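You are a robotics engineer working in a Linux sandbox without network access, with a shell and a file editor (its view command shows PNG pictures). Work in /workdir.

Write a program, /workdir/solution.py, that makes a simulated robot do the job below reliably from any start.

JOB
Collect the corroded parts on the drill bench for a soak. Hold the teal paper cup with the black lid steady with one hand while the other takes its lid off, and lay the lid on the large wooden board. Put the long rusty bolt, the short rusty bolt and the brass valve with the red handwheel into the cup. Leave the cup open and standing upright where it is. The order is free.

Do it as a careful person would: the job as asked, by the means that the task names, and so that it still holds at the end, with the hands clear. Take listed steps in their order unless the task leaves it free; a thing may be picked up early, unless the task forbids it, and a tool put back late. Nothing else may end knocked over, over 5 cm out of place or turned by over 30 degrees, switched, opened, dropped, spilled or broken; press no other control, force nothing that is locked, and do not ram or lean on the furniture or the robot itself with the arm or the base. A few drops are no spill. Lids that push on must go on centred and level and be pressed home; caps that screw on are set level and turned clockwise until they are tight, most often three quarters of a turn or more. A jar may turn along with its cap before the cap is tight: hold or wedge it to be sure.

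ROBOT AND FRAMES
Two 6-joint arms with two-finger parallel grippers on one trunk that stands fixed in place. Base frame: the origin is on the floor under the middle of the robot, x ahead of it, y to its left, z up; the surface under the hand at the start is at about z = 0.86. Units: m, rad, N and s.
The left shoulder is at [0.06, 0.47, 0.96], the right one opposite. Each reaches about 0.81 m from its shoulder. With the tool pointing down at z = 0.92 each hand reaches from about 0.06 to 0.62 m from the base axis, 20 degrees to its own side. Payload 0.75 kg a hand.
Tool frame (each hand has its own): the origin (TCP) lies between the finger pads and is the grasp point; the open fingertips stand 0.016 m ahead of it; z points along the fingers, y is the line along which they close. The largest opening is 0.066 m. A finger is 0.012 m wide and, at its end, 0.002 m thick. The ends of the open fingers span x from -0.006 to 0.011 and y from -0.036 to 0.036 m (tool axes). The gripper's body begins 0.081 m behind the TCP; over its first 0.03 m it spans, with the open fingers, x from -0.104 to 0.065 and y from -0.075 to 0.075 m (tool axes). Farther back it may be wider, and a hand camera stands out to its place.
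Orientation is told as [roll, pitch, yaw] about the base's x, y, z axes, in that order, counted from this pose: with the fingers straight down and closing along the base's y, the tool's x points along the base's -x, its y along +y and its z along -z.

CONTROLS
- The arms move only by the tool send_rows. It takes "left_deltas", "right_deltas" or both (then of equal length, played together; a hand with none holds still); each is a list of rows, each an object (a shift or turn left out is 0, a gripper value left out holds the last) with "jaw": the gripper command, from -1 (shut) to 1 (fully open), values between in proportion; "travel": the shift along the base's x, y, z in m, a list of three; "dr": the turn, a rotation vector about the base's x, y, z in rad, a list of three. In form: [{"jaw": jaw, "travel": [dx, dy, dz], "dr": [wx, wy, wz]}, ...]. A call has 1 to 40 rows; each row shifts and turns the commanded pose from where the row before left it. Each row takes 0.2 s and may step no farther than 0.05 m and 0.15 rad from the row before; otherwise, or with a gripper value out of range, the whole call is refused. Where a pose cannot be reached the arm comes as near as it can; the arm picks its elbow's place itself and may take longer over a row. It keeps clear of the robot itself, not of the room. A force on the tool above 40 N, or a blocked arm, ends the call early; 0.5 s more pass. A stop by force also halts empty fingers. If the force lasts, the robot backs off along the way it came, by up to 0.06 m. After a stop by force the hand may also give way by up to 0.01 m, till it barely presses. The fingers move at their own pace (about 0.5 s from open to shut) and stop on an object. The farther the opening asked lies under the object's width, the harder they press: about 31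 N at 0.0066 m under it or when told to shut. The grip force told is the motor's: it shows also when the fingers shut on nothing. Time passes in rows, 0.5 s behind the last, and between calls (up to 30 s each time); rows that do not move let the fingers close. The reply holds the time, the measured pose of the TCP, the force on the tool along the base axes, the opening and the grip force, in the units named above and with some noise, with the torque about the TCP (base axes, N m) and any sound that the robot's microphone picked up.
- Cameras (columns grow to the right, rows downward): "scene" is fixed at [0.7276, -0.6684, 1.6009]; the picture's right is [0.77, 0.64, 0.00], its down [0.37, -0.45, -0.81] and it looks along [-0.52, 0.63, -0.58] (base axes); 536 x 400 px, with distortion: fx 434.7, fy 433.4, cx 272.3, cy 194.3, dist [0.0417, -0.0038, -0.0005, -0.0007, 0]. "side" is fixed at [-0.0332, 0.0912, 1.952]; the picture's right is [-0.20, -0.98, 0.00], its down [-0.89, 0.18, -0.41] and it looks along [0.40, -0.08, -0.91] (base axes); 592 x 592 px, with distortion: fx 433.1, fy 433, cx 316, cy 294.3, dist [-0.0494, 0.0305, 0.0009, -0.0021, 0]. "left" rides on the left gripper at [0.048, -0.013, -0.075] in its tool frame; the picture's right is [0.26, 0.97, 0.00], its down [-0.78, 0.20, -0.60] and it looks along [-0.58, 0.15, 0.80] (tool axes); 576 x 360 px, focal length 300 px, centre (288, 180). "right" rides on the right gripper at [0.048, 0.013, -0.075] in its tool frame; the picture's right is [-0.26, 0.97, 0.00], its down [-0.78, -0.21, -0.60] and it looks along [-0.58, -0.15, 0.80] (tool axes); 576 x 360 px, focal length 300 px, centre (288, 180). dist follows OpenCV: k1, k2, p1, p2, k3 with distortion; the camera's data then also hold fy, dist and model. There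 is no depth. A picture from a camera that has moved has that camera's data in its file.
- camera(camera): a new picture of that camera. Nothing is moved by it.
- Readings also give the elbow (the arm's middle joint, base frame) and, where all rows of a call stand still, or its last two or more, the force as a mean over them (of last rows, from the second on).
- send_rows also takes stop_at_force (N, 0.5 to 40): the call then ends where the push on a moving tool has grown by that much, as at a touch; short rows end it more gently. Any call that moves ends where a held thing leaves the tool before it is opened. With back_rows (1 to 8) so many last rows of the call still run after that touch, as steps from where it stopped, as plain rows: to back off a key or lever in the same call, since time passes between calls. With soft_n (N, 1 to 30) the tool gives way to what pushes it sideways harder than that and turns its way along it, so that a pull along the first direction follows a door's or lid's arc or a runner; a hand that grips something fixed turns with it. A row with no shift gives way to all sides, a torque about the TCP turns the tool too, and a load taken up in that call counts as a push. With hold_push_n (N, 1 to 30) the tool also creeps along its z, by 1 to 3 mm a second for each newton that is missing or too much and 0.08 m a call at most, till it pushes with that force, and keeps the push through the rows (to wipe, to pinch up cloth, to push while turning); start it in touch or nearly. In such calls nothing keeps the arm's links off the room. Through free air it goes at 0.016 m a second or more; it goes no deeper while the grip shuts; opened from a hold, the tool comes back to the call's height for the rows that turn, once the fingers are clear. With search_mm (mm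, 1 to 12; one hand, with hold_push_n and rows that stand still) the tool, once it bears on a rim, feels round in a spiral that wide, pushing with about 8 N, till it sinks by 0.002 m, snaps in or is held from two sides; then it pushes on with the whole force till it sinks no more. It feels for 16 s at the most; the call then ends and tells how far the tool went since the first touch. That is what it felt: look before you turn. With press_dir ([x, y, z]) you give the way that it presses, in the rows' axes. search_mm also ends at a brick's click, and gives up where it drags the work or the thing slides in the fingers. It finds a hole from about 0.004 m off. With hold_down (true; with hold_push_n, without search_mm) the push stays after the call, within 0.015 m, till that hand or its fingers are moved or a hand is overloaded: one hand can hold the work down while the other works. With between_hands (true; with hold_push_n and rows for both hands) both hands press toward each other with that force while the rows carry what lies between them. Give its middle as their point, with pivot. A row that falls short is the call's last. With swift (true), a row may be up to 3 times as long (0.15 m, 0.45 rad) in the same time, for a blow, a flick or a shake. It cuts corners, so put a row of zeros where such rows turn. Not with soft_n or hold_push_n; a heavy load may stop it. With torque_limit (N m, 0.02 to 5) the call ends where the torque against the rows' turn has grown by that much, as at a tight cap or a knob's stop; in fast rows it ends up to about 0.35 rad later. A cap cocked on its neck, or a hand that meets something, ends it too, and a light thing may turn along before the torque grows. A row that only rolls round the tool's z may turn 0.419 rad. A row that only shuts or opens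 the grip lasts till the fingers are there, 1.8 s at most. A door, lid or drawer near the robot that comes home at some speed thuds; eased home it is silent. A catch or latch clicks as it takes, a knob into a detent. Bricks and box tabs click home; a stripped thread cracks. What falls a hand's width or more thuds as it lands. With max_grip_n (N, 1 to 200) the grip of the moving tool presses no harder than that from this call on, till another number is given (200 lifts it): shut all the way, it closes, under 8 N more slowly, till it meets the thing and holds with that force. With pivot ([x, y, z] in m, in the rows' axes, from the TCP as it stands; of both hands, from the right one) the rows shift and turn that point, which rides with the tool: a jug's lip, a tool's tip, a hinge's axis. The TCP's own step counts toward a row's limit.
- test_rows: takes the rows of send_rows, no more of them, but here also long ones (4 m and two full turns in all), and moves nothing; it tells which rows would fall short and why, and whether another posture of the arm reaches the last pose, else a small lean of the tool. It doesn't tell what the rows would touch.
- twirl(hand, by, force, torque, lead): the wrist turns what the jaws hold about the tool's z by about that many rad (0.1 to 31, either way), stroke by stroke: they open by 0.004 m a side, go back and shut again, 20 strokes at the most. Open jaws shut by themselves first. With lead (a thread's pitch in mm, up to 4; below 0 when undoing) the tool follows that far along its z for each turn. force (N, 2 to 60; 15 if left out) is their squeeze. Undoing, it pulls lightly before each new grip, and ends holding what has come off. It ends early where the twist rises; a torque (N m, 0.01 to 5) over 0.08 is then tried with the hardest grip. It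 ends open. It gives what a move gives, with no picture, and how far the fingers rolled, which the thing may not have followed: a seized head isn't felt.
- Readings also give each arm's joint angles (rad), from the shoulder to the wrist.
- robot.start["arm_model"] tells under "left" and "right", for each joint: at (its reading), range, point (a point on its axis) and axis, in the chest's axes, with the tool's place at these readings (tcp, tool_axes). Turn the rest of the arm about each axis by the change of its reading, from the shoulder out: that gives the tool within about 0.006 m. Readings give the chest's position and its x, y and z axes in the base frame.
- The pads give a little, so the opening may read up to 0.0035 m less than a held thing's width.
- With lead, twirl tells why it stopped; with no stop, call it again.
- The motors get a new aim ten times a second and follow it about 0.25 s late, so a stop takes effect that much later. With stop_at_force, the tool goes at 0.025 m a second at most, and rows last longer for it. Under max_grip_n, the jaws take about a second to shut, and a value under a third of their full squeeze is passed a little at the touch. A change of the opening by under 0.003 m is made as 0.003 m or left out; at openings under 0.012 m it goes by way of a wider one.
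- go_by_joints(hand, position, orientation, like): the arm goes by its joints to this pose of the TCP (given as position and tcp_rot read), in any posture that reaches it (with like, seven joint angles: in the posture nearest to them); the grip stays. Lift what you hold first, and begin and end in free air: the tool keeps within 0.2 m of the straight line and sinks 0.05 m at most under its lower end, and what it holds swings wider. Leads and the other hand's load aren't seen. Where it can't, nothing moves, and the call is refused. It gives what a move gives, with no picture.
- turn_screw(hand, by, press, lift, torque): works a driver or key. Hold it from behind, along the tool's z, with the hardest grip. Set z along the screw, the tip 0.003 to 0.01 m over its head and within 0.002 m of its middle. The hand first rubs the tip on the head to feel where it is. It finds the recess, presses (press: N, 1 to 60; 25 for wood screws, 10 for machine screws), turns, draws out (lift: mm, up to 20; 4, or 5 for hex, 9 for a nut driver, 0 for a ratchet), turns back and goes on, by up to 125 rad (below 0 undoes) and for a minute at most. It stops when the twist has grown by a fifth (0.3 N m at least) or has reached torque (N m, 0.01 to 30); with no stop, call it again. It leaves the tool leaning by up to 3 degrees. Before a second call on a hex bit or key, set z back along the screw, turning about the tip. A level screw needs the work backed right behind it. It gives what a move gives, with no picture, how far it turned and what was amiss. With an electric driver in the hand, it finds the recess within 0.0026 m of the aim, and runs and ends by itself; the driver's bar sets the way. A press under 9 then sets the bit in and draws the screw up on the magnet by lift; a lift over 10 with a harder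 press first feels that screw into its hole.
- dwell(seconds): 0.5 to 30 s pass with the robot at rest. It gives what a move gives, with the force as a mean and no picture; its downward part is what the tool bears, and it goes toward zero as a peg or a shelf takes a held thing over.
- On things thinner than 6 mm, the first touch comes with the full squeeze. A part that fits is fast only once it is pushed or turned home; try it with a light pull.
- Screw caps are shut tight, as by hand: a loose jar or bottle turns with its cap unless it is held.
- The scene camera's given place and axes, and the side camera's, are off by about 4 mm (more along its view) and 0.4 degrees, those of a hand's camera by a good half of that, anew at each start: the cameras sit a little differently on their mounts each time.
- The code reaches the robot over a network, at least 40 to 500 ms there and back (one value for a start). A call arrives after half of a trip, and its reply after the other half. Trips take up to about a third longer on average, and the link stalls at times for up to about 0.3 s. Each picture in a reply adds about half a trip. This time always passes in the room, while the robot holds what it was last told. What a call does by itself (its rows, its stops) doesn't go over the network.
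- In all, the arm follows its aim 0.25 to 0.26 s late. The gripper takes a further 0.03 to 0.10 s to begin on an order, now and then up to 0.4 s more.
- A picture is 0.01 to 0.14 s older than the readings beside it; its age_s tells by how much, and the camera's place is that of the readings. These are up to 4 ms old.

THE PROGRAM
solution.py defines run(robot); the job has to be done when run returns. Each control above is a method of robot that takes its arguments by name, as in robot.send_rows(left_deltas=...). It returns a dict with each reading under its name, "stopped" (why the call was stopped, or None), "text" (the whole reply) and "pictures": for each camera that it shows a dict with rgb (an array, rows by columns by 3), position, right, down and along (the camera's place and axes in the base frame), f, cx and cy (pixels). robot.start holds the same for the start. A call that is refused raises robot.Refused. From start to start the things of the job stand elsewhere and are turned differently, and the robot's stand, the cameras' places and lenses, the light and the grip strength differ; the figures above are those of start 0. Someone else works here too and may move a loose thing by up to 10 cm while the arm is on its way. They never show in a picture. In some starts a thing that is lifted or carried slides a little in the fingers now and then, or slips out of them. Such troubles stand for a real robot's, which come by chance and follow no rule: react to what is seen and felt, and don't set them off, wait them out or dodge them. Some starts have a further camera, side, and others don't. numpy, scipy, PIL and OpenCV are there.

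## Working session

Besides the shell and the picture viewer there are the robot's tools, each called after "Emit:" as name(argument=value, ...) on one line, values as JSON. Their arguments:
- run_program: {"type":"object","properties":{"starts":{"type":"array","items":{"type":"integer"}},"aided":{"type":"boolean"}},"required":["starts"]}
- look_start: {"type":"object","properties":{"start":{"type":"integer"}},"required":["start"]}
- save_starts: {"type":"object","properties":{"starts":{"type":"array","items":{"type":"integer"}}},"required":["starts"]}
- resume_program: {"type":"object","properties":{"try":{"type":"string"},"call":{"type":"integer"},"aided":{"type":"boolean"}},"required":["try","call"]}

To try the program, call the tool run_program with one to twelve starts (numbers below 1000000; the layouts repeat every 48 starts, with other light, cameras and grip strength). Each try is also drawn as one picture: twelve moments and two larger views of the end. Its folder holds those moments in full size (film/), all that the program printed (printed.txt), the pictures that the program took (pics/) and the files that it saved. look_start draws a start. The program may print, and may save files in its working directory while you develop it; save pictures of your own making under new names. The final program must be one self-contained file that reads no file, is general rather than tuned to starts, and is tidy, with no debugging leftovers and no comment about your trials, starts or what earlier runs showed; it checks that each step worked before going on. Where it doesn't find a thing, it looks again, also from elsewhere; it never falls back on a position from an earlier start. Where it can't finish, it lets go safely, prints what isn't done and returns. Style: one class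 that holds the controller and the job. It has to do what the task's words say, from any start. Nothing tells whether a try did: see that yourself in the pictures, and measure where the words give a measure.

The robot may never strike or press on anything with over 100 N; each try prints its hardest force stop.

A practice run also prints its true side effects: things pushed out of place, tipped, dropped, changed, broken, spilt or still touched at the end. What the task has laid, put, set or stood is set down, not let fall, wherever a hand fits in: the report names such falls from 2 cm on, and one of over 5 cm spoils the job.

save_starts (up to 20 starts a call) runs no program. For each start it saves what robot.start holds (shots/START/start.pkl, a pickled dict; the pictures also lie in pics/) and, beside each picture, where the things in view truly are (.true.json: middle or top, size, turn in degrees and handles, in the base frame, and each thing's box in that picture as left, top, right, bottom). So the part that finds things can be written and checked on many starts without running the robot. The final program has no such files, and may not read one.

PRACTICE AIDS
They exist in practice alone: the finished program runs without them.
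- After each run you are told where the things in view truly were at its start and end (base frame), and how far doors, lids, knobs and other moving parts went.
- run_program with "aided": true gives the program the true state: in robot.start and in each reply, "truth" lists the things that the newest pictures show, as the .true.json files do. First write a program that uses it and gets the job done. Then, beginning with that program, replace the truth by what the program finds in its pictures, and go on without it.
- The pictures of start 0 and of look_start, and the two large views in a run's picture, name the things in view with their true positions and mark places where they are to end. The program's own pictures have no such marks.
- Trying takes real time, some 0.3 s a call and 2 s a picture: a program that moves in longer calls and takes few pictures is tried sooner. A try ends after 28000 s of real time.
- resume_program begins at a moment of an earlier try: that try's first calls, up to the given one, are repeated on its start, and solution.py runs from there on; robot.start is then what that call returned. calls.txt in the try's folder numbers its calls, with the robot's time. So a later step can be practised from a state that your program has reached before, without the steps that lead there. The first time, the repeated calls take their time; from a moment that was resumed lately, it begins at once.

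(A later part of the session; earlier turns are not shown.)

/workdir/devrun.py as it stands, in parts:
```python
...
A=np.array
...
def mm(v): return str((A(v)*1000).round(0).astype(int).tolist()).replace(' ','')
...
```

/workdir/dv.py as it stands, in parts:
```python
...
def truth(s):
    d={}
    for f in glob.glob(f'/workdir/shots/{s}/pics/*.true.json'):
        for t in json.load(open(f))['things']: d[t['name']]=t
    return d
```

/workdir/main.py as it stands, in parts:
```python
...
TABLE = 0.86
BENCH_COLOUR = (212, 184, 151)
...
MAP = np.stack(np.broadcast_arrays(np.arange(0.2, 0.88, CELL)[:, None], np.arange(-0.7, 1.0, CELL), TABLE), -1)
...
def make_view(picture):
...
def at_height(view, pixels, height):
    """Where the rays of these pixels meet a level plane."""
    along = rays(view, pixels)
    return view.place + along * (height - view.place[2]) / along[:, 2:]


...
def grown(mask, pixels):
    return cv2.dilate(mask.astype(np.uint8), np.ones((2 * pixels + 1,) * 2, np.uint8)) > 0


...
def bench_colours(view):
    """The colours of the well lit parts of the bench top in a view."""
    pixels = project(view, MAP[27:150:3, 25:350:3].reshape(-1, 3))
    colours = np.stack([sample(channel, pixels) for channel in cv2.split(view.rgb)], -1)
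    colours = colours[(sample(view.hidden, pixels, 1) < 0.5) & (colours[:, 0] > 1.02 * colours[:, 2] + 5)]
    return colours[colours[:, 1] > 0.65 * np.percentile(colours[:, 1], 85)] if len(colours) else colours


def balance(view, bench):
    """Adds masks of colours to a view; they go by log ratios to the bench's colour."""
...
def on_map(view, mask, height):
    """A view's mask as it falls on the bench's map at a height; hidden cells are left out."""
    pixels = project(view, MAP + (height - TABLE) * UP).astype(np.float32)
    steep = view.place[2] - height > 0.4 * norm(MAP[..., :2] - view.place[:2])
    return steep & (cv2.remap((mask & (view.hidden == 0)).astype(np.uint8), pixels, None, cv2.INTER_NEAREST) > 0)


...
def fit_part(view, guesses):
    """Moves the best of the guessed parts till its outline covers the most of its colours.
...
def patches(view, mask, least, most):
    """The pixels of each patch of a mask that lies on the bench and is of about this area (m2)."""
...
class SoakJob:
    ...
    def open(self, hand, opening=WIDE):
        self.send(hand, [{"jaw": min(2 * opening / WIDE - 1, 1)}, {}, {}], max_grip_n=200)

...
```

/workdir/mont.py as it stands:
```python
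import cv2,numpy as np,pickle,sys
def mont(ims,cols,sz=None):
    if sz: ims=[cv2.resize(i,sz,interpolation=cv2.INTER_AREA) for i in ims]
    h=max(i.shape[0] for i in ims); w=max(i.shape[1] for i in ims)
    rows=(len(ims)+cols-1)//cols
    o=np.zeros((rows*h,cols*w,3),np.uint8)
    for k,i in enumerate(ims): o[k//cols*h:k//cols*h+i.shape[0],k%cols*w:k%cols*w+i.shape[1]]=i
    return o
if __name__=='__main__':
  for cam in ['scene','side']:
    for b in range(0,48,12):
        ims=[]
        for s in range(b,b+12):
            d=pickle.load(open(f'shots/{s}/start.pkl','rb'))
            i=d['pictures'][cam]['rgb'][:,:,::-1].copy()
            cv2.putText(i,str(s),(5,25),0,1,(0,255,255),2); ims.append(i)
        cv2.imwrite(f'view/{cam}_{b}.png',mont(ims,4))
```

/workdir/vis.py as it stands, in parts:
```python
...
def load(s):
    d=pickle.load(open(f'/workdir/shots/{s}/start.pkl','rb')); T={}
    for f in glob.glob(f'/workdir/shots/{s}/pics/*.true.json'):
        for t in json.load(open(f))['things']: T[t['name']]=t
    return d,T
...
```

```bash
cd /workdir && cat devrun.py exp.py lg.sh stub.py vv.py ed.py; ls runs | tail -20; nproc
```

```text
"""dev wrapper: builds the program from src/ and adds logging against the truth"""
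import glob,pickle,time,traceback,sys
exec(compile(''.join(open(f).read() for f in sorted(glob.glob('/workdir/src/[a-y]_*.py'))),'/workdir/main.py','exec'))
open('/workdir/main.py','w').write(''.join(open(f).read() for f in sorted(glob.glob('/workdir/src/[a-z]_*.py'))))
np.set_printoptions(precision=4,suppress=True,linewidth=220)
A=np.array
SHORT={'paper coffee cup':'cup','cup lid':'lid','oak board':'board','long rusty bolt':'long bolt','short rusty bolt':'short bolt','tarnished brass valve':'valve'}
def mm(v): return str((A(v)*1000).round(0).astype(int).tolist()).replace(' ','')
class Dev(SoakJob):
    def __init__(s,robot):
        s.truth={}; s.n=0; s.depth=0; s.keep=[]; s.watch=()
        if 'pictures' not in robot.start or 'scene' not in robot.start['pictures']: robot.start['pictures']={'scene':None,'side':None}
        s.take(robot.start); super().__init__(robot)
    def take(s,r):
        for t in r.get('truth',[]): s.truth[SHORT.get(t['name'],t['name'])]=t
    def p(s,*a):
        with open('log.txt','a') as f: print(f"{s.n:3d} {s.reading['time']:5.0f}"+' '*s.depth,*a,file=f)
    def tr(s,*names): return ' '.join(f"{n}{mm(s.truth[n]['centre'])}y{s.truth[n]['yaw']:.0f}t{s.truth[n]['tilt']}" for n in names or ('cup','lid') if n in s.truth)
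    def show(s,h,tag=''):
        p,R=s.pose(h); s.p(tag,h[0],mm(p),'F',np.round(s.reading[h+'_contact_force'],0),'op',s.opening(h),s.reading[h+'_grasp_force'],s.tr(*s.watch))
    def call(s,control,**k):
        try: r=super().call(control,**k)
        except s.robot.Refused as e: s.p('REFUSED',control,e,*([np.degrees(s.joints(k['hand'])).round(),np.degrees(np.delete(k['like'],2)*joint_signs(k['hand'])).round()] if 'hand' in k else [])); raise
        s.n+=1; s.take(r)
        extra=[l for l in r['text'].split('\n') if not l.startswith(('left_','right_','time','chest','stops so far')) and 'joints allow' not in l and control!='camera']
        if extra or r['stopped']: s.p('NOTE',control,(r['stopped'] or '')[:50],[e[:50] for e in extra if 'stopped' not in e],*([mm(s.pose(k['hand'])[0]),np.degrees(s.joints(k['hand'])).round(),s.reading[k['hand']+'_contact_force']] if 'hand' in k else []))
        s.track(control)
        return r
    def track(s,control):
        name=s.watch[1] if len(s.watch)>1 else 'lid'; t=s.truth.get(name)
        for h in SIDE:
            if t and s.opening(h)<.034 and s.reading[h+'_grasp_force']>5:
                p,R=s.pose(h); c=(A(t['centre'])-p)@R
                if norm(c)<.1 and (getattr(s,'inhand',None) is None or norm(c-s.inhand)>.009): s.inhand=c; s.p('inhand',name,control,mm(c),'op',s.opening(h),s.reading[h+'_grasp_force'],'dip',round(np.degrees(np.arcsin(-R[2,2]))),'xup',round(R[2,0],2),'t',t['tilt'])
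    def look(s,camera,picture=None):
        v=super().look(camera,picture); v.camera=camera; v.n=s.n; v.truth=dict(s.truth); return v
    def sight_cup(s,v):
        ok=super().sight_cup(v); s.p('sight',v.camera,ok,getattr(v,'cup_moved',''),round(getattr(v,'flattened',0),2),mm(on_cup(s.cup,0,.0785,0)),np.degrees(s.cup[3:]).round(1),s.tr('cup')); return ok
    def cal(s):
        for h in SIDE:
            e=s.errors(h); sd=np.sqrt(np.diag(s.doubt))[ARM_STATE[h]]; s.p('cal',h,np.degrees(e[:6]).round(2),(e[6:9]*1000).round(1),'sd',np.degrees(sd[:6]).round(2),(sd[6:9]*1000).round(1))
    def dump(s,name='snap'):
        d={k:v for k,v in vars(s).items() if k not in('robot','views','keep') and not callable(v)}; d['reading']={k:v for k,v in s.reading.items() if k!='pictures'}
        pickle.dump(d,open(name+'.pkl','wb'))
    def restore(s,path):
        d=pickle.load(open(path,'rb')); d.pop('reading'); vars(s).update(d)
    def dump_views(s):
        for v in s.views: s.place_view(v)
        pickle.dump(s.colours,open('colours.pkl','wb'))
        pickle.dump([{k:(x.astype(np.uint8) if k=='rgb' else x) for k,x in vars(v).items() if k not in('light','red','blue','teal','bench','wood','grey','rust','brass','wheel')} for v in s.views],open('views.pkl','wb'))
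def _short(x):
    if isinstance(x,SimpleNamespace): return '{'+' '.join(f'{k}={v:.2f}' for k,v in vars(x).items() if k in('end','roll','tilt','lean','heading') )+'}' if not hasattr(x,'rgb') else 'view'
    if isinstance(x,np.ndarray): return mm(x) if x.size<4 else '..'
    return '' if callable(x) else str(x)
def _wrap(n):
    f=getattr(SoakJob,n)
    def g(s,*a,**k):
        if n=='pick': s.watch=('cup',a[1])
        elif n in('take_lid','lay_lid','hold_cup','move_cup'): s.watch=()
        s.depth+=1; t0=time.process_time(); n0=s.n
        try: r=f(s,*a,**k)
        finally: s.depth-=1
        if s.n>n0 or r is False or r is None: s.p(f'<{n}({",".join(map(_short,a))})',_short(r),f'from {n0}',s.tr(*s.watch) if n not in('look_at','survey','calibrate','rest') else '')
        if n=='calibrate' and a[0]=='right' and a[1]>1: s.cal()
        if n in('prepare',): s.p('drill',mm(s.drill),s.truth.get('drill press table',{}).get('centre')); s.dump('prep')
        if n in('hold_cup','bring_cup_in_reach','open_cup','collect') and s.n>n0: s.dump(f'snap{s.n}')
        return r
    setattr(Dev,n,g)
for _n in 'prepare calibrate survey find_board look_at hold_cup release_cup move_cup regrip_cup bring_cup_in_reach take_lid lay_lid lid_on_board open_cup pick put_in_cup put_back collect rest look_for_strays leave_cup'.split(): _wrap(_n)
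def _notice(s,v):
    old=dict(s.parts); SoakJob.notice(s,v); out=[]
    for n in PARTS:
        p=s.parts.get(n); t=s.truth.get(n)
        if p is not old.get(n):
            if p is None: out.append(n[0]+':LOST'); continue
            a=(np.degrees(p.heading)-t['yaw'])%360-180 if t else 0
            if n=='valve': a=(a+90)%180-90
            out.append(f"{n[0]}:{mm(p.place-t['centre'][:2]) if t else '?'}{a:.0f}d"+(f' r{p.roll:.0f}' if p.roll else '')+f' f{p.found:.2f}m{p.missed:.2f}b{p.beside:.2f}c{p.clear:.2f}')
    v.noticed=(s.cup,s.cup_height,old); s.p('notice',v.camera,f'w{s.wood.max():.3f}',*out)
Dev.notice=_notice
def _stays(s,g):
    h=g.hand; old=s.load[h].copy(); r=SoakJob.hold_stays(s,g); v=s.views[-1]; v.tag='hover'; v.name=g.name; v.load=old; v.tool=s.pose(h)
    s.p('hover' if r else 'SLID',g.name,mm(norm(s.load[h]-old).max()),'dip',np.degrees(np.arcsin(-np.cos(g.end)*g.hold[1][2,0])).round(),'q',np.degrees(s.joints(h)[2:5]).round(),'F',norm(s.reading[h+'_contact_force']).round())
    return r
Dev.hold_stays=_stays
def _gbj(s,h,q):
    if s.load[h] is not None:
        xs=[(lambda p,R,_:(p+R@s.load[h][:,:3].mean(0)))(*forward(h,k)) for k in np.linspace(s.joints(h),q,8)]; k=min(xs,key=lambda p:p[0])
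        if k[0]<.30: s.p('OFFBENCH',mm(k))
    return SoakJob.go_by_joints(s,h,q)
Dev.go_by_joints=_gbj
def _close(s,h,*a):
    r=SoakJob.close(s,h,*a); s.show(h,'closed'); return r
Dev.close=_close
def main(robot,f=None):
    j=Dev(robot)
    try: (f or Dev.work)(j)
    except Exception: j.p(traceback.format_exc()); raise
    finally: j.p('END',j.wanted,f'cpu{time.process_time():.0f}',j.tr('cup','lid',*PARTS)); j.dump_views()
from devrun import *
def resume(j,path):
    j.restore('/workdir/runs/'+path+'.pkl'); j.depth=0; j.lid_loose=False
    if not hasattr(j,'board') or j.board is None: j.board=fit_board(j.wood_votes)
def verbose(j):
    p0,R0=j.pose('left')
    for n in ('glide','open','close'):
        def w(h,*a,_f=getattr(j,n),_n=n,**k):
            r=_f(h,*a,**k)
            p,R=j.pose(h); tip=p+TIP*R[:,2]-j.opening(h)/2*R[:,1]*np.sign(R[2,1]); d=tip-on_cup(j.cup,0,CUP_RIM,0)
            j.p(_n,r,f'tip r{norm(d[:2])*1000:.1f} b{np.degrees(heading_of(d)):.0f} z{d[2]*1000:.1f}',j.opening(h),j.reading[h+'_grasp_force'],j.tr(),'L',mm(j.pose('left')[0]-p0),np.degrees(turn_between(R0,j.pose('left')[1])).round(1),j.opening('left')); return r
        setattr(j,n,w)
def goto(j,h,q):
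    place,axes,_=forward(h,q)
    try:
        j.robot.go_by_joints
        r=j.call("go_by_joints", hand=h, position=place.tolist(),orientation=Rotation.from_matrix(axes @ TOOL_DOWN).as_euler("xyz").tolist(),like=np.insert(q * joint_signs(h), 2, 0).tolist())
        j.p('went',np.degrees(q).round(),np.degrees(j.read_joints(h)).round()); return True
    except j.robot.Refused: return False
#!/bin/bash
# lg.sh N [pattern-to-drop]: the last N logs from 'prepare' on
for r in $(ls -d runs/* | tail -$1); do echo "== $r: $(tail -1 $r/printed.txt)"; grep -E "NOTE|REFUSED|False  |LOST" $r/log.txt | awk -v n=$(grep -m1 '<prepare' $r/log.txt | awk '{print $1}') '$1<n' | cut -c1-150; sed -n '/<prepare/,$p' $r/log.txt | grep -vE "${2:-<rest|<look_at|notice [a-z]* w0.[0-9]*$|sight [a-z]* True False|<collect|drill|<survey\(\[\]|<release|<open_cup|<leave|<prepare|closed l|<regrip|^ *[0-9]+ +[0-9]+ +cal |REFUSED|closed r|<calibrate|notice}" | sed -E 's/ f[01]\.[0-9]+m[01]\.[0-9]+b[01]\.[0-9]+c[01]\.[0-9]+//g; s/ w0\.[0-9]+//; s/,\{end[^}]*\}//; s/ from [0-9]+//; s/  +/ /g' | cut -c1-${W:-170}; done
import sys; sys.path.insert(0,'/workdir')
import devrun
def run(robot): devrun.main(robot)
"""vv.py RUN:n,n,.. ... : montage of the program's views by call number"""
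import sys,pickle,cv2,glob,os,numpy as np
from mont import mont
ims=[]
for a in sys.argv[1:]:
    run,ns=a.split(':'); run=sorted(glob.glob(f'runs/{run}*'))[-1]; ns=list(map(int,ns.split(',')))
    vs=pickle.load(open(run+'/views.pkl','rb'))
    for n in ns:
        v=min(vs,key=lambda v:abs(v['n']-n)); i=v['rgb'][...,::-1].copy(); i=(255*(i/255.)**.8).astype(np.uint8)
        s=float(os.environ.get('S',.7)); i=cv2.resize(i,None,fx=s,fy=s,interpolation=cv2.INTER_AREA)
        cv2.putText(i,f"{run[-3:]} {v['n']}",(5,18),0,.6,(0,255,255),2); ims.append(i)
cv2.imwrite('view/c.png',mont(ims,int(os.environ.get('C',4))))
def sub(f,a,b):
    f='/workdir/src/'+{'a':'a_geometry.py','b':'b_vision.py','c':'c_things.py','d':'d_controller.py','e':'e_job.py','z':'z_run.py'}[f] if len(f)==1 else f
    s=open(f).read(); assert s.count(a)==1,(f,s.count(a),a); open(f,'w').write(s.replace(a,b))
def between(f,a,z,b):
    f='/workdir/src/'+{'a':'a_geometry.py','b':'b_vision.py','c':'c_things.py','d':'d_controller.py','e':'e_job.py','z':'z_run.py'}[f] if len(f)==1 else f
    s=open(f).read(); assert s.count(a)==1,(f,s.count(a),a); i=s.index(a); k=s.index(z,i) if z else len(s); open(f,'w').write(s[:i]+b+s[k:])
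035_start17
036_start1
036_start17
037_start17
038_start17
039_start100
039_start101
039_start102
039_start103
040_start103
041_start103
042_start102
042_start103
042_start106
042_start113
043_start106
044_start102
044_start103
044_start106
044_start113
2
```

```bash
cd /workdir && ls runs/044_start113; for r in runs/*; do [ -f $r/log.txt ] && grep -q "put_in_cup" $r/log.txt && { echo "== $r"; grep -E "<pick.* \{|<put_in_cup.*True" $r/log.txt | sed -E 's/ from [0-9]+//; s/cup\[[^ ]* //; s/,\{end[^}]*\}//; s/  +/ /g' | cut -c1-140| grep -E "<pick" | sed -E 's/.*<pick\((left|right),//; s/\} .*/}/' | tr '\n' ' '; echo; grep END $r/log.txt | sed -E 's/.*(cup\[[^ ]*) (lid[^ ]* )?/\1 /' | cut -c1-200; }; done 2>/dev/null | tail -90
```

```text
calls.txt
colours.pkl
film
film.png
log.txt
pics
prep.pkl
printed.txt
snap145.pkl
snap165.pkl
snap200.pkl
snap254.pkl
snap337.pkl
snap368.pkl
snap400.pkl
solution.py
views.pkl
== runs/036_start1
long bolt) {end=3.14 roll=0.00 tilt=0.50 lean=0.00} short bolt) {end=0.00 roll=0.00 tilt=0.25 lean=0.00} valve) {end=0.00 roll=0.00 tilt=0.25 lean=0.00} 
cup[297,206,941]y81t0 long bolt[276,217,921]y-177t87 short bolt[298,202,900]y-177t99 valve[302,204,994]y-7t99
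== runs/036_start17
long bolt) {end=3.14 roll=0.00 tilt=0.50 lean=0.00} long bolt) {end=3.14 roll=0.00 tilt=0.50 lean=0.00} long bolt) {end=3.14 roll=0.00 tilt=0.50 lean=0.00} long bolt) {end=3.14 roll=0.00 tilt=0.50 lean=0.00} long bolt) {end=3.14 roll=0.00 tilt=0.50 lean=0.00} long bolt) {end=3.14 roll=0.00 tilt=0.50 lean=0.00} short bolt) {end=3.14 roll=0.00 tilt=0.50 lean=0.00} valve) {end=0.00 roll=0.00 tilt=0.25 lean=0.00} 
cup[519,321,941]y160t0 long bolt[536,328,920]y87t90 short bolt[278,-57,868]y-37t4 valve[519,324,911]y96t85
== runs/039_start100
long bolt) {end=0.00 roll=0.00 tilt=0.25 lean=0.00} short bolt) {end=0.00 roll=0.00 tilt=0.25 lean=0.00} valve) {end=3.14 roll=0.00 tilt=0.25 lean=0.00} 
cup[477,148,941]y-110t0 long bolt[475,149,916]y-45t77 short bolt[505,132,990]y160t86 valve[485,148,996]y-22t90
== runs/039_start101
long bolt) {end=3.14 roll=0.00 tilt=0.25 lean=0.00} short bolt) {end=0.00 roll=0.00 tilt=0.25 lean=0.00} valve) {end=0.00 roll=0.00 tilt=0.25 lean=0.00} 
cup[286,190,941]y24t0 long bolt[289,184,918]y-30t104 short bolt[291,192,901]y-67t119 valve[278,195,971]y-172t91
== runs/039_start102
long bolt) {end=3.14 roll=0.00 tilt=0.25 lean=0.00} short bolt) {end=0.00 roll=0.00 tilt=0.25 lean=0.00} valve) {end=0.00 roll=0.00 tilt=0.25 lean=0.00} 
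cup[385,194,941]y81t0 long bolt[364,205,921]y-180t95 short bolt[384,189,900]y172t80 valve[385,198,922]y-101t85
== runs/039_start103
long bolt) {end=0.00 roll=0.00 tilt=0.25 lean=0.00} short bolt) {end=0.00 roll=0.00 tilt=0.25 lean=0.00} valve) {end=3.14 roll=0.00 tilt=0.25 lean=0.00} 
cup[453,88,941]y-114t0 long bolt[457,89,917]y-144t106 short bolt[458,71,905]y120t90 valve[360,-384,21]y22t60
== runs/042_start102
long bolt) {end=3.14 roll=0.00 tilt=0.25 lean=0.00} short bolt) {end=0.00 roll=0.00 tilt=0.25 lean=0.00} valve) {end=3.14 roll=0.00 tilt=0.25 lean=0.00} 
cup[384,199,941]y79t0 long bolt[385,199,920]y51t90 short bolt[388,232,992]y-88t85 valve[389,199,1021]y82t148
== runs/042_start103
long bolt) {end=0.00 roll=0.00 tilt=0.25 lean=0.00} short bolt) {end=0.00 roll=0.00 tilt=0.25 lean=0.00} valve) {end=0.00 roll=0.00 tilt=0.25 lean=0.00} valve) {end=3.14 roll=0.00 tilt=0.25 lean=0.00} 
cup[454,88,941]y-112t0 long bolt[451,86,916]y-29t76 short bolt[469,83,903]y75t108 valve[-12,-700,17]y-42t84
== runs/042_start106
long bolt) {end=3.14 roll=0.00 tilt=0.25 lean=-0.35} short bolt) {end=3.14 roll=0.00 tilt=0.25 lean=0.00} valve) {end=0.00 roll=0.00 tilt=0.25 lean=0.00} 
cup[542,263,897]y59t85 long bolt[551,269,873]y-32t87 short bolt[529,264,872]y-25t145 valve[248,-467,1196]y-179t18
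== runs/042_start113
long bolt) {end=3.14 roll=0.00 tilt=0.50 lean=0.00} valve) {end=3.14 roll=0.00 tilt=0.25 lean=0.00} 
cup[496,64,917]y126t69 long bolt[493,74,888]y-89t81 short bolt[200,53,54]y-104t4 valve[238,-470,1202]y179t10
== runs/044_start103
long bolt) {end=3.14 roll=0.00 tilt=0.50 lean=0.00} short bolt) {end=3.14 roll=0.00 tilt=0.25 lean=0.00} valve) {end=3.14 roll=0.00 tilt=0.25 lean=0.00} 
cup[455,83,941]y-111t0 long bolt[456,93,920]y-19t90 short bolt[469,77,905]y34t77 valve[458,84,1009]y-21t90
== runs/044_start106
long bolt) {end=3.14 roll=0.00 tilt=0.25 lean=-0.35} short bolt) {end=3.14 roll=0.00 tilt=0.50 lean=0.00} valve) {end=0.00 roll=0.00 tilt=0.25 lean=0.00} valve) {end=3.14 roll=0.00 tilt=0.25 lean=0.00} 
cup[455,324,941]y43t0 long bolt[459,324,919]y72t68 short bolt[456,322,990]y-100t156 valve[455,337,1025]y120t85
== runs/044_start113
long bolt) {end=3.14 roll=0.00 tilt=0.75 lean=0.00} valve) {end=0.00 roll=0.00 tilt=0.25 lean=0.00} 
cup[530,319,941]y166t0 long bolt[363,135,868]y-131t3 short bolt[278,-57,868]y-37t4 valve[530,322,909]y101t85
```

```bash
cd /workdir && grep -E "hover|SLID|sight right|<put_in" runs/044_start103/log.txt | tail -12 | cut -c1-150; grep -E "hover|SLID|<put_in" runs/044_start113/log.txt | cut -c1-150;  grep -E "hover|SLID|<put_in" runs/044_start106/log.txt | cut -c1-150
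```

```text
 46    72   sight right True False 1.0 [455,85,941] [ 0. -0.] cup[453,87,941]y-113t0
 88   128   sight right True False 0.93 [457,82,941] [0.  0.1] cup[455,84,941]y-111t0
150   222   hover long bolt 6 dip 29.0 q [ 71. -92. -33.] F 20.0
155   232  <put_in_cup({end=3.14 roll=0.00 tilt=0.50 lean=0.00}) True from 142 cup[455,83,941]y-111t0 long bolt[455,93,920]y-169t90
157   233  sight right False  0 [458,83,941] [0. 0.] cup[455,83,941]y-111t0
176   265   hover short bolt 3 dip 14.0 q [ 82. 136.  25.] F 8.0
179   271  <put_in_cup({end=3.14 roll=0.00 tilt=0.25 lean=0.00}) True from 170 cup[455,82,941]y-111t0 short bolt[467,78,906]y31t82
181   272  sight right True False 0.9 [457,80,941] [-0.2 -0.2] cup[455,82,941]y-111t0
203   309   SLID valve 6 dip 20.0 q [60. 69. 32.] F 11.0
210   317   hover valve 1 dip 19.0 q [54. 54. 36.] F 21.0
216   327  <put_in_cup({end=3.14 roll=0.00 tilt=0.25 lean=0.00}) True from 194 cup[455,82,941]y-111t0 valve[457,84,1009]y-31t90
218   329  sight right False  0 [457,80,941] [-0.2 -0.2] cup[455,82,941]y-111t0
244   327   SLID long bolt 32 dip 59.0 q [53. 29. 32.] F 19.0
249   332   hover long bolt 0 dip 59.0 q [54. 27. 35.] F 7.0
252   340  <put_in_cup({end=3.14 roll=0.00 tilt=0.75 lean=0.00}) True from 235 cup[472,102,941]y136t0 long bolt[306,168,868]y-131t3
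361   465   hover valve 3 dip 16.0 q [53. 47. 20.] F 10.0
366   474  <put_in_cup({end=0.00 roll=0.00 tilt=0.25 lean=0.00}) True from 353 cup[474,101,941]y132t0 valve[475,104,904]y68t85
172   250   hover long bolt 2 dip 14.0 q [ 75.  55. -20.] F 8.0
175   257  <put_in_cup({end=3.14 roll=0.00 tilt=0.25 lean=-0.35}) True from 164 cup[438,126,941]y45t0 long bolt[442,133,920]y72t90
205   294   hover short bolt 4 dip 27.0 q [65. 89. 32.] F 7.0
208   301  <put_in_cup({end=3.14 roll=0.00 tilt=0.50 lean=0.00}) True from 197 cup[438,126,941]y45t0 short bolt[440,124,996]y-100t159
258   368   hover valve 4 dip 14.0 q [56. 51. 19.] F 14.0
267   381   hover valve 0 dip 14.0 q [54. 49. 20.] F 11.0
276   394   hover valve 3 dip 11.0 q [55. 49. 20.] F 8.0
288   412   hover valve 2 dip 10.0 q [51. 70. 32.] F 13.0
297   425   hover valve 5 dip 6.0 q [52. 74. 32.] F 8.0
302   435  <put_in_cup({end=0.00 roll=0.00 tilt=0.25 lean=0.00}) False from 248 cup[436,114,941]y43t0 valve[441,126,1066]y81t83
338   482   hover valve 4 dip 16.0 q [56. 51. 19.] F 11.0
349   497   SLID valve 6 dip 10.0 q [54. 79. 31.] F 11.0
353   501   hover valve 1 dip 9.0 q [51. 73. 32.] F 26.0
362   514   SLID valve 7 dip 3.0 q [54. 78. 31.] F 26.0
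367   519   hover valve 0 dip 3.0 q [56. 95. 31.] F 9.0
373   530  <put_in_cup({end=3.14 roll=0.00 tilt=0.25 lean=0.00}) True from 329 cup[435,114,941]y43t0 valve[438,127,1027]y85t82
```

```bash
cd /workdir && S=.8 C=3 python vv.py 044_start103:150,157,176,181,210,218 044_start106:210,258 044_start113:368
```

```text
(no output)
```

View /workdir/view/c.png

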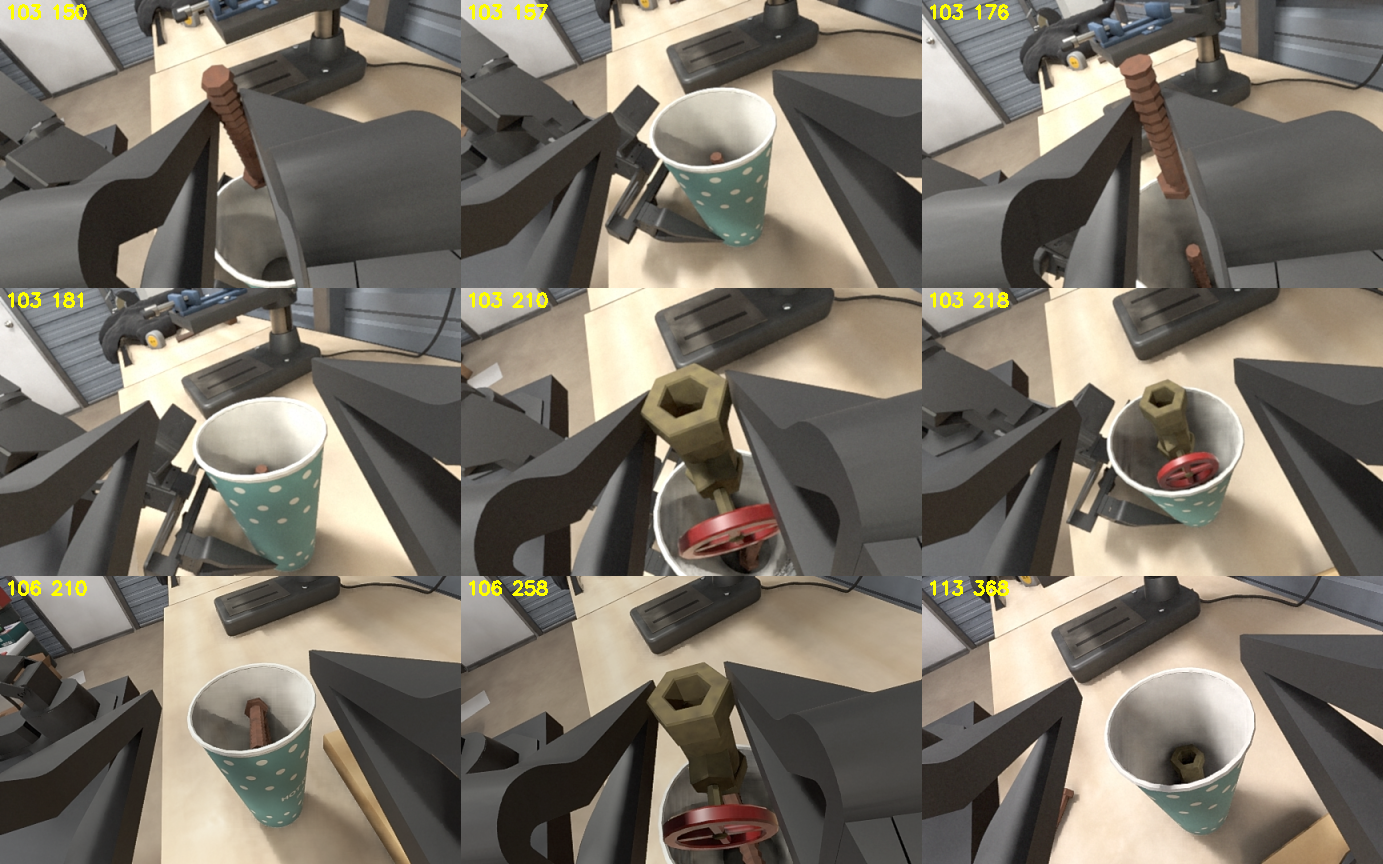

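```bash
cd /workdir && sed -n '/<open_cup/,$p' runs/044_start113/log.txt | grep -vE "notice [a-z]* w0.[0-9]*$|<rest" | sed -E 's/ f[01]\.[0-9]+m[01]\.[0-9]+b[01]\.[0-9]+c[01]\.[0-9]+//g; s/ w0\.[0-9]+//; s/  +/ /g' | cut -c1-190 | awk '$1>195' | head -90; sed -n '226,236p' runs/044_start113/calls.txt | cut -c1-200
```

```text
200 267 <open_cup() True from 145 cup[472,104,941]y137t0 lid[552,-50,898]y111t0
206 274 closed l [464,100,889] F [ 2. -4. -1.] op 0.0583 12.1 cup[472,103,942]y136t1 lid[552,-50,898]y111t0
207 275 <regrip_cup() True from 200 cup[472,103,942]y136t1 lid[552,-50,898]y111t0
211 282 sight left True False 1.0 [480,99,941] [0.3 0.4] cup[472,102,941]y136t0
211 282 <release_cup() None from 207 cup[472,102,941]y136t0 lid[552,-50,898]y111t0
224 299 notice right l:[4,-9]-0d
227 302 notice right l:[3,-8]-0d
232 309 NOTE send_rows stopped in row 1 (right hand): the force on the to []
233 310 closed r [285,135,879] F [3. 7. 1.] op 0.0232 0.0 cup[472,102,941]y136t0 long bolt[306,168,868]y-131t3
235 314 <pick(right,long bolt) {end=3.14 roll=0.00 tilt=0.75 lean=0.00} from 217 cup[472,102,941]y136t0 long bolt[306,168,868]y-131t3
235 314 OFFBENCH [269,94,946]
236 316 OFFBENCH [282,172,1200]
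237 319 OFFBENCH [281,173,1197]
244 327 SLID long bolt 32 dip 59.0 q [53. 29. 32.] F 19.0
249 332 hover long bolt 0 dip 59.0 q [54. 27. 35.] F 7.0
252 340 <put_in_cup({end=3.14 roll=0.00 tilt=0.75 lean=0.00}) True from 235 cup[472,102,941]y136t0 long bolt[306,168,868]y-131t3
254 341 sight right False 0 [480,99,941] [0.3 0.4] cup[472,102,941]y136t0
254 341 <collect(long bolt) True from 207 cup[472,102,941]y136t0 long bolt[306,168,868]y-131t3
255 341 notice scene s:[1,1]-1d
259 345 notice right v:[3,-4]-3d
259 345 <look_at([279,-56]) view from 256 
262 348 notice right v:[6,-2]1d
262 348 <look_at([279,-56]) view from 259 
265 351 notice right v:[4,-3]1d
265 351 <look_at((0.34, -0.1)) view from 262 
268 354 <look_at((0.34, -0.3)) view from 265 
272 359 notice right v:[4,-1]-0d
272 359 <look_at((0.34, 0.1)) view from 268 
275 362 <look_at([314,160]) view from 272 
280 367 <look_at((0.34, -0.48)) view from 275 
289 378 <look_at((0.34, 0.28)) view from 280 
293 382 notice right v:[5,-4]-3d
293 382 <look_at((0.5, -0.1)) view from 289 
296 385 notice right v:[6,-6]-2d
296 385 <look_at((0.5, -0.3)) view from 293 
300 389 <look_at((0.5, 0.1)) view from 296 
304 393 <look_at((0.5, -0.48)) view from 300 
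311 402 <look_at((0.5, 0.28)) view from 304 
315 405 <look_at((0.65, -0.1)) view from 311 
318 408 <look_at((0.65, -0.3)) view from 315 
322 412 <look_at((0.65, 0.1)) view from 318 
326 416 <look_at((0.65, -0.48)) view from 322 
337 430 <look_at((0.65, 0.28)) view from 326 
337 430 <survey(['short bolt'],None) False from 254 
337 430 <collect(short bolt) False from 254 cup[472,102,941]y136t0 long bolt[306,168,868]y-131t3
343 437 notice right v:[5,-5]-6d
347 442 notice right v:[5,-3]-0d
350 448 inhand valve send_rows [-26,5,-3] op 0.0298 23.2 dip 76 xup -0.24 t 0
351 448 closed r [396,-107,879] F [-10. -8. 4.] op 0.0298 23.4 cup[472,102,941]y136t0 valve[411,-88,888]y-141t0
353 453 <pick(right,valve) {end=0.00 roll=0.00 tilt=0.25 lean=0.00} from 337 cup[472,102,941]y136t0 valve[396,-127,976]y-141t1
355 459 inhand valve send_rows [-29,-7,-4] op 0.0298 22.2 dip 6 xup 0.99 t 98
361 465 hover valve 3 dip 16.0 q [53. 47. 20.] F 10.0
365 472 NOTE send_rows ['heard: thud']
366 474 <put_in_cup({end=0.00 roll=0.00 tilt=0.25 lean=0.00}) True from 353 cup[474,101,941]y132t0 valve[475,104,904]y68t85
368 476 sight right True False 1.0 [479,99,941] [0.2 0.2] cup[474,101,941]y132t0
368 476 <collect(valve) True from 337 cup[474,101,941]y132t0 valve[475,104,904]y68t85
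370 476 <survey([]) True from 368 
373 480 <look_at([420,18]) view from 370 
373 480 <look_for_strays() None from 368 cup[474,101,941]y132t0 valve[475,104,904]y68t85
376 483 <look_at([560,-52,890]) view from 373 
376 483 <lid_on_board() True from 373 cup[474,101,941]y132t0 valve[475,104,904]y68t85
386 496 sight left True False 1.0 [479,98,941] [0.2 0.2] cup[474,101,941]y132t0
388 500 sight left True False 1.0 [480,98,941] [0.2 0.2] cup[474,101,941]y132t0
393 506 sight left True False 1.0 [480,98,941] [0.2 0.2] cup[474,101,941]y132t0
399 514 closed l [470,103,895] F [-7. 4. 16.] op 0.065 13.3 cup[478,97,941]y132t0 lid[552,-50,898]y111t0
400 516 <hold_cup() True from 380 cup[478,97,942]y132t1 lid[552,-50,898]y111t0
415 542 closed l [512,316,884] F [ 9. -4. -1.] op 0.0598 13.3 cup[530,319,941]y166t0 lid[552,-50,898]y111t0
416 543 <regrip_cup() True from 410 cup[530,319,941]y166t0 lid[552,-50,898]y111t0
416 543 <move_cup([array([0.5302, 0.3184])]) True from 400 cup[530,319,941]y166t0 lid[552,-50,898]y111t0
420 549 sight left True False 1.0 [537,315,940] [0.1 0.1] cup[530,319,941]y166t0
420 549 <release_cup() None from 416 cup[530,319,941]y166t0 lid[552,-50,898]y111t0
421 549 sight left True False 1.0 [537,315,940] [0.1 0.1] cup[530,319,941]y166t0
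425 556 <leave_cup() True from 376 cup[530,319,941]y166t0 lid[552,-50,898]y111t0
425 556 END ['short bolt'] cpu50 cup[530,319,941]y166t0 lid[552,-50,898]y111t0 long bolt[363,135,868]y-131t3 short bolt[278,-57,868]y-37t4 valve[530,322,909]y101t85
226 302.3 s send_rows
227 302.4 s camera
228 305.1 s send_rows
229 306.1 s send_rows
230 307.1 s send_rows
231 308.1 s send_rows
232 308.9 s send_rows
233 309.7 s send_rows
234 311.3 s send_rows
235 313.9 s send_rows
236 315.7 s go_by_joints
```

```bash
cd /workdir && grep -m3 "sight left" runs/044_start113/log.txt | cut -c1-150; grep -E "notice.*s:" runs/044_start113/log.txt | cut -c1-150; S=.8 C=3 python vv.py 044_start113:227,255,259,262,265,369
```

```text
  4     5   sight left True False 1.0 [518,311,941] [-0. -0.] cup[519,320,941]y136t0
  9    13   sight left True False 1.0 [522,306,941] [ 0. -0.] cup[519,320,941]y136t0
 14    19   sight left True False 1.0 [522,306,941] [0. 0.] cup[519,320,941]y136t0
 40    57   notice scene w0.076 s:[1,3]-1d f0.89m0.11b0.05c0.97
255   341   notice scene w0.076 s:[1,1]-1d f0.81m0.18b0.02c0.99
```

View /workdir/view/c.png

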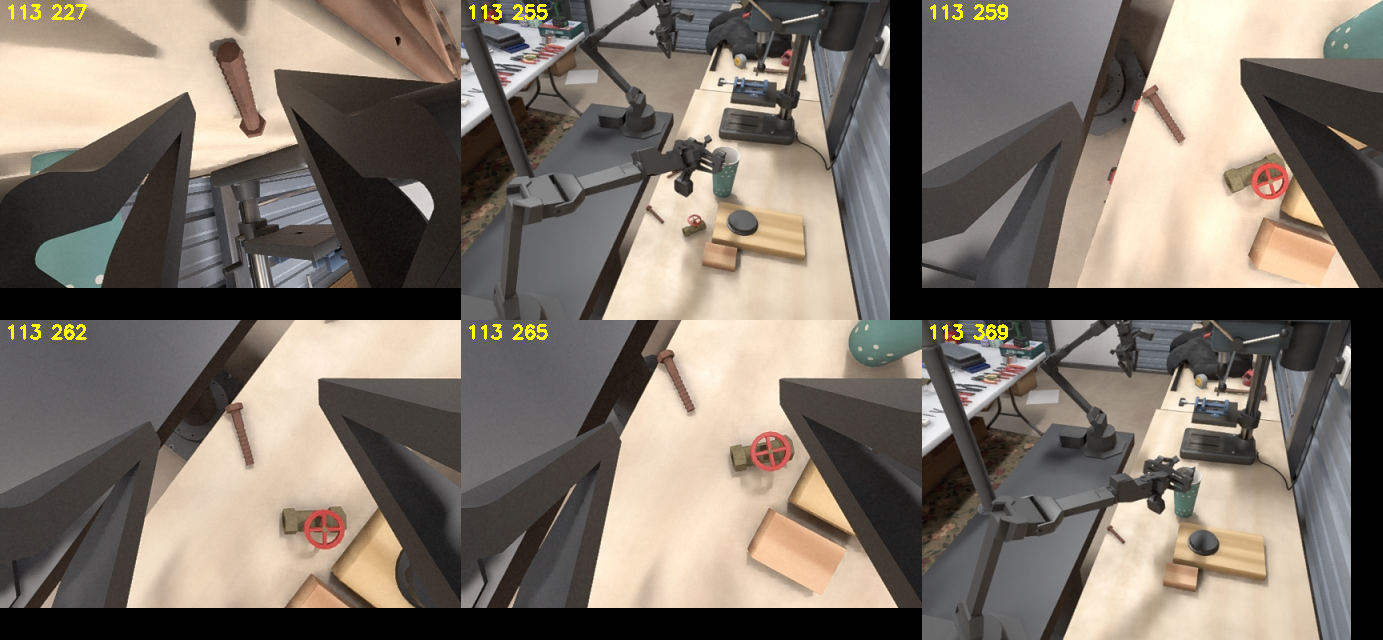

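```bash
cd /workdir && cat lv.py; cat > t50.py <<'EOF'
import sys,pickle
from devrun import *
from lv import *
vs=load('044_start113')
ims=[]
for n in (259,262,265,255,369):
    v=min(vs,key=lambda v:abs(v.n-n))
    wood=np.zeros(MAP.shape[:2])-1
    for px in patches(v, v.rust & ~grown(v.wheel,2), 0.0003, 0.03):
        p=at_height(v,px,TABLE+.008); al=np.linalg.svd(p-p.mean(0),full_matrices=False)[2][0]
        f,l=np.percentile((p-p.mean(0))@al,[1,99]); print(n,mm(p.mean(0)),len(px),round(l-f,3))
    t=v.truth['short bolt']
    g=SimpleNamespace(name='short bolt',place=A(t['centre'][:2]),heading=np.radians(t['yaw'])+np.pi,roll=0,support=TABLE)
    f=fit_part(v,[g]); print('  fit',mm(f.place),np.round([f.found,f.missed,f.beside,f.clear],2),f.whole)
    i=v.rgb[...,::-1].astype(np.uint8).copy(); i[v.rust]=(255,0,255); i[v.wheel]=(0,0,255); ims.append(i)
from mont import mont
cv2.imwrite('view/c.png',mont(ims[:3],3))
EOF
python t50.py
```

```text
"""lv.py RUN cam [cols] [scale] [indices]: montage of a run's pictures"""
import sys,glob,cv2,numpy as np,os
from mont import mont
run=sorted(glob.glob(f'runs/{sys.argv[1]}*'))[-1]
cams=sys.argv[2].split(',')
cols=int(sys.argv[3]) if len(sys.argv)>3 else 3
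sc=float(sys.argv[4]) if len(sys.argv)>4 else 1
fs=[f for f in sorted(glob.glob(run+'/pics/*.png')) if any(f.endswith(c+'.png') for c in cams)]
if len(sys.argv)>5: fs=eval('fs'+sys.argv[5])
ims=[]
for f in fs:
    i=cv2.imread(f); i=(255*(i/255.)**float(os.environ.get('G',0.8))).astype(np.uint8)
    i=cv2.resize(i,None,fx=sc,fy=sc,interpolation=cv2.INTER_AREA if sc<1 else cv2.INTER_CUBIC)
    cv2.putText(i,os.path.basename(f)[:-4],(5,18),0,.6,(0,255,255),2); ims.append(i)
cv2.imwrite('view/c.png',mont(ims,cols))Traceback (most recent call last):
  File "/workdir/t50.py", line 3, in <module>
    from lv import *
  File "/workdir/lv.py", line 4, in <module>
    run=sorted(glob.glob(f'runs/{sys.argv[1]}*'))[-1]
                                 ~~~~~~~~^^^
IndexError: list index out of range
```

```bash
cd /workdir && grep -l "views.pkl" *.py; head -20 t42.py
```

```text
devrun.py
t20.py
t21.py
t23.py
t24.py
t27.py
t28.py
t29.py
t31.py
t34.py
t36.py
t41.py
t42.py
t43.py
vv.py
from devrun import *
import sys,time,re
out=[]
for run in sys.argv[1:]:
  V=[SimpleNamespace(**v) for v in pickle.load(open(f'runs/{run}/views.pkl','rb'))]
  C=pickle.load(open(f'runs/{run}/colours.pkl','rb'))
  P=pickle.load(open(f'runs/{run}/prep.pkl' if not run.startswith('040') else 'runs/039_start103/prep.pkl','rb'))
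  off=np.r_[P['state'][24:26]-P['truth']['cup']['centre'][:2],0]; first={}
  for v in V:
    if v.camera!='right' or getattr(v,'tag','') not in ('picked','hover'): continue
    v.rgb=v.rgb.astype(np.float32)
    colours=bench_colours(v); bench=np.median(C['right'],0)
    balance(v,bench*(np.median(colours[:,1])/bench[1] if len(colours)>100 else 1))
    im=v.rgb.astype(np.uint8).copy(); load=first.setdefault(v.name,v.load)
    B0=PARTS[v.name].balls[:,:3]; L=load[:,:3]
    ex=unit(L[3]-L[0]); ez=unit(L[5:].mean(0)-L[:4].mean(0)) if v.name=='valve' else unit(np.cross(ex,[0,1,0])); ax=np.c_[ex,np.cross(ez,ex),ez]
    hold=(L[0]-ax@B0[0],ax)
    p,R=v.tool; t0=time.time(); o,a=fit_hold(v,v.name,hold,p,R); dt=time.time()-t0
    t=v.truth[v.name]; c=(A(t['centre'])+off-p)@R
    mid=lambda o,a: o+a@[0,0,.013*(v.name=='valve')]; T=a@ax.T
```

```bash
cd /workdir && cat > vl.py <<'EOF'
from devrun import *
from mont import mont
def load(run):
    run=sorted(glob.glob(f'runs/{run}*'))[-1]
    V=[SimpleNamespace(**v) for v in pickle.load(open(f'{run}/views.pkl','rb'))]
    C=pickle.load(open(f'{run}/colours.pkl','rb'))
    for v in V:
        v.rgb=v.rgb.astype(np.float32); colours=bench_colours(v); bench=np.median(C.get(v.camera,[BENCH_COLOUR]),0)
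        balance(v,bench*(np.median(colours[:,1])/bench[1] if len(colours)>100 else 1))
    return V
def at(V,n): return min(V,key=lambda v:abs(v.n-n))
def bgr(v): return v.rgb[...,::-1].astype(np.uint8).copy()
def save(ims,c=3,s=1): cv2.imwrite('view/c.png',mont([cv2.resize(i,None,fx=s,fy=s,interpolation=cv2.INTER_AREA) for i in ims],c))
EOF
sed -i 's/from lv import/from vl import/' t50.py; python t50.py
```

```text
259 [279,-58,868] 897 0.076
259 [490,-150,868] 309 0.059
  fit [283,-61] [0.87 0.12 0.13 0.49] False
262 [277,-56,868] 952 0.084
  fit [282,-60] [0.91 0.09 0.09 0.36] False
265 [214,-85,868] 3076 0.161
265 [275,-55,868] 994 0.084
  fit [279,-58] [0.91 0.06 0.11 0.2 ] False
255 [275,-52,868] 111 0.082
255 [530,-143,868] 202 0.04
255 [502,-199,868] 113 0.09
  fit [279,-55] [0.81 0.18 0.02 0.99] True
369 [275,-52,868] 115 0.085
369 [474,-138,868] 162 0.037
369 [515,-199,868] 112 0.063
  fit [278,-54] [0.78 0.16 0.04 0.2 ] False
```

View /workdir/view/c.png

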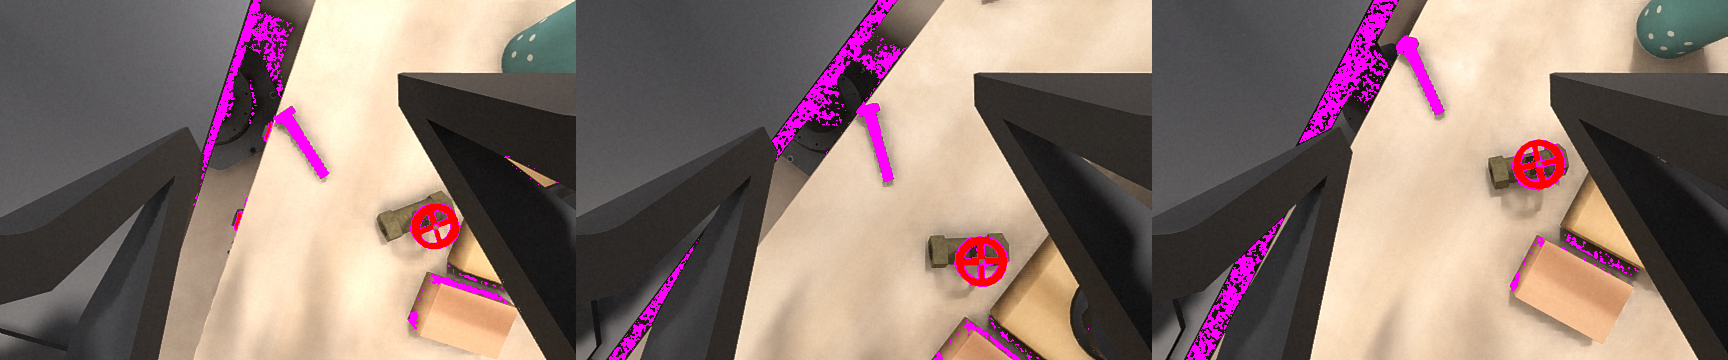

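```bash
cd /workdir && cat > t51.py <<'EOF'
from vl import *
import json
edges=[];mins=[]
for s in range(48):
    st=pickle.load(open(f'shots/{s}/start.pkl','rb'))
    v=make_view(st['pictures']['scene']); c=bench_colours(v); u=c[c.max(1)<250]; balance(v,np.median(u if len(u)>20 else c,0))
    m=on_map(v,v.bench&(v.light>-.3),TABLE)
    ys=(MAP[0,:,1]>-.45)&(MAP[0,:,1]<.1)
    prof=m[:,ys].mean(1); e=MAP[np.argmax(prof>.5),0,0]
    T={}
    for f in glob.glob(f'shots/{s}/**/*.true.json',recursive=True):
        d=json.load(open(f)); d=d if isinstance(d,list) else d.get('things',d)
        for t in d: T[t['name']]=t
    lo=min([t['centre'][0]-abs(np.cos(np.radians(t['yaw'])))*max(t['size'])/2 for n,t in T.items() if n in SHORT and SHORT[n] in PARTS] or [1])
    edges.append(round(e*1000)); mins.append(round(lo*1000))
print(edges); print(mins)
EOF
python t51.py
```

```text
[288, 260, 296, 236, 280, 236, 200, 252, 244, 304, 296, 348, 236, 304, 248, 256, 200, 248, 292, 212, 236, 200, 252, 304, 244, 236, 236, 236, 296, 212, 232, 288, 236, 296, 240, 288, 348, 252, 252, 248, 200, 248, 252, 296, 232, 244, 232, 244]
[320, 244, 322, 291, 313, 287, 367, 305, 241, 323, 292, 362, 257, 375, 274, 362, 389, 247, 300, 335, 301, 284, 306, 308, 269, 275, 284, 303, 339, 249, 251, 318, 249, 306, 272, 359, 380, 314, 240, 339, 325, 292, 260, 359, 319, 256, 255, 277]
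```

```bash
cd /workdir && cat > t51.py <<'EOF'
from vl import *
import json
def edge_evidence(view):
    lit=view.bench&(view.light>-.25)
    rows=(1.0*on_map(view,lit,TABLE)-on_map(view,~lit&~view.wood,TABLE))[:,50:220]
    return rows
out=[]
for s in range(48):
    st=pickle.load(open(f'shots/{s}/start.pkl','rb'))
    es=[]
    for cam in ('scene','side','right','left'):
        if cam not in st['pictures']: es.append(0); continue
        v=make_view(st['pictures'][cam]); c=bench_colours(v); u=c[c.max(1)<250]
        if len(c)<20: es.append(0); continue
        balance(v,np.median(u if len(u)>20 else c,0))
        r=edge_evidence(v)
        step=(np.maximum(r[2:],0)*np.maximum(-r[:-2],0)).sum(1)[:45]
        k=np.convolve(step,[1,1,1],'same').argmax(); es.append(round(MAP[k+1,0,0]*1000) if step[k]>5 else 0)
    T={}
    for f in glob.glob(f'shots/{s}/**/*.true.json',recursive=True):
        d=json.load(open(f)); d=d if isinstance(d,list) else d.get('things',d)
        for t in d: T[t['name']]=t
    dx=T.get('drill press table',{}).get('centre',[0])[0]
    out.append(f"{s}:{es[0]},{es[1]},{es[2]} d{round(dx*1000)-es[0]}")
print(' | '.join(out))
EOF
python t51.py
```

```text
0:288,0,0 d302 | 1:256,236,0 d-256 | 2:296,292,0 d294 | 3:236,232,376 d304 | 4:0,292,372 d590 | 5:236,244,0 d304 | 6:0,292,0 d590 | 7:264,292,336 d326 | 8:244,240,0 d296 | 9:304,292,0 d-304 | 10:292,292,0 d-292 | 11:344,340,0 d-344 | 12:236,244,344 d304 | 13:300,288,300 d290 | 14:248,244,0 d292 | 15:252,244,240 d288 | 16:268,288,0 d322 | 17:248,0,0 d292 | 18:292,296,260 d298 | 19:220,288,248 d370 | 20:236,236,0 d304 | 21:292,212,0 d298 | 22:252,0,0 d338 | 23:300,300,0 d290 | 24:244,232,0 d296 | 25:236,244,220 d304 | 26:236,244,0 d304 | 27:236,236,0 d304 | 28:292,292,252 d298 | 29:224,0,0 d316 | 30:248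,0,224 d292 | 31:288,292,0 d302 | 32:240,0,0 d300 | 33:296,292,0 d294 | 34:240,236,364 d300 | 35:0,288,0 d590 | 36:344,348,332 d-344 | 37:248,0,0 d292 | 38:252,0,0 d288 | 39:296,288,0 d294 | 40:292,288,236 d298 | 41:244,236,0 d296 | 42:248,0,256 d292 | 43:296,296,276 d294 | 44:0,240,0 d540 | 45:244,240,256 d296 | 46:232,236,0 d308 | 47:0,244,0 d540
```

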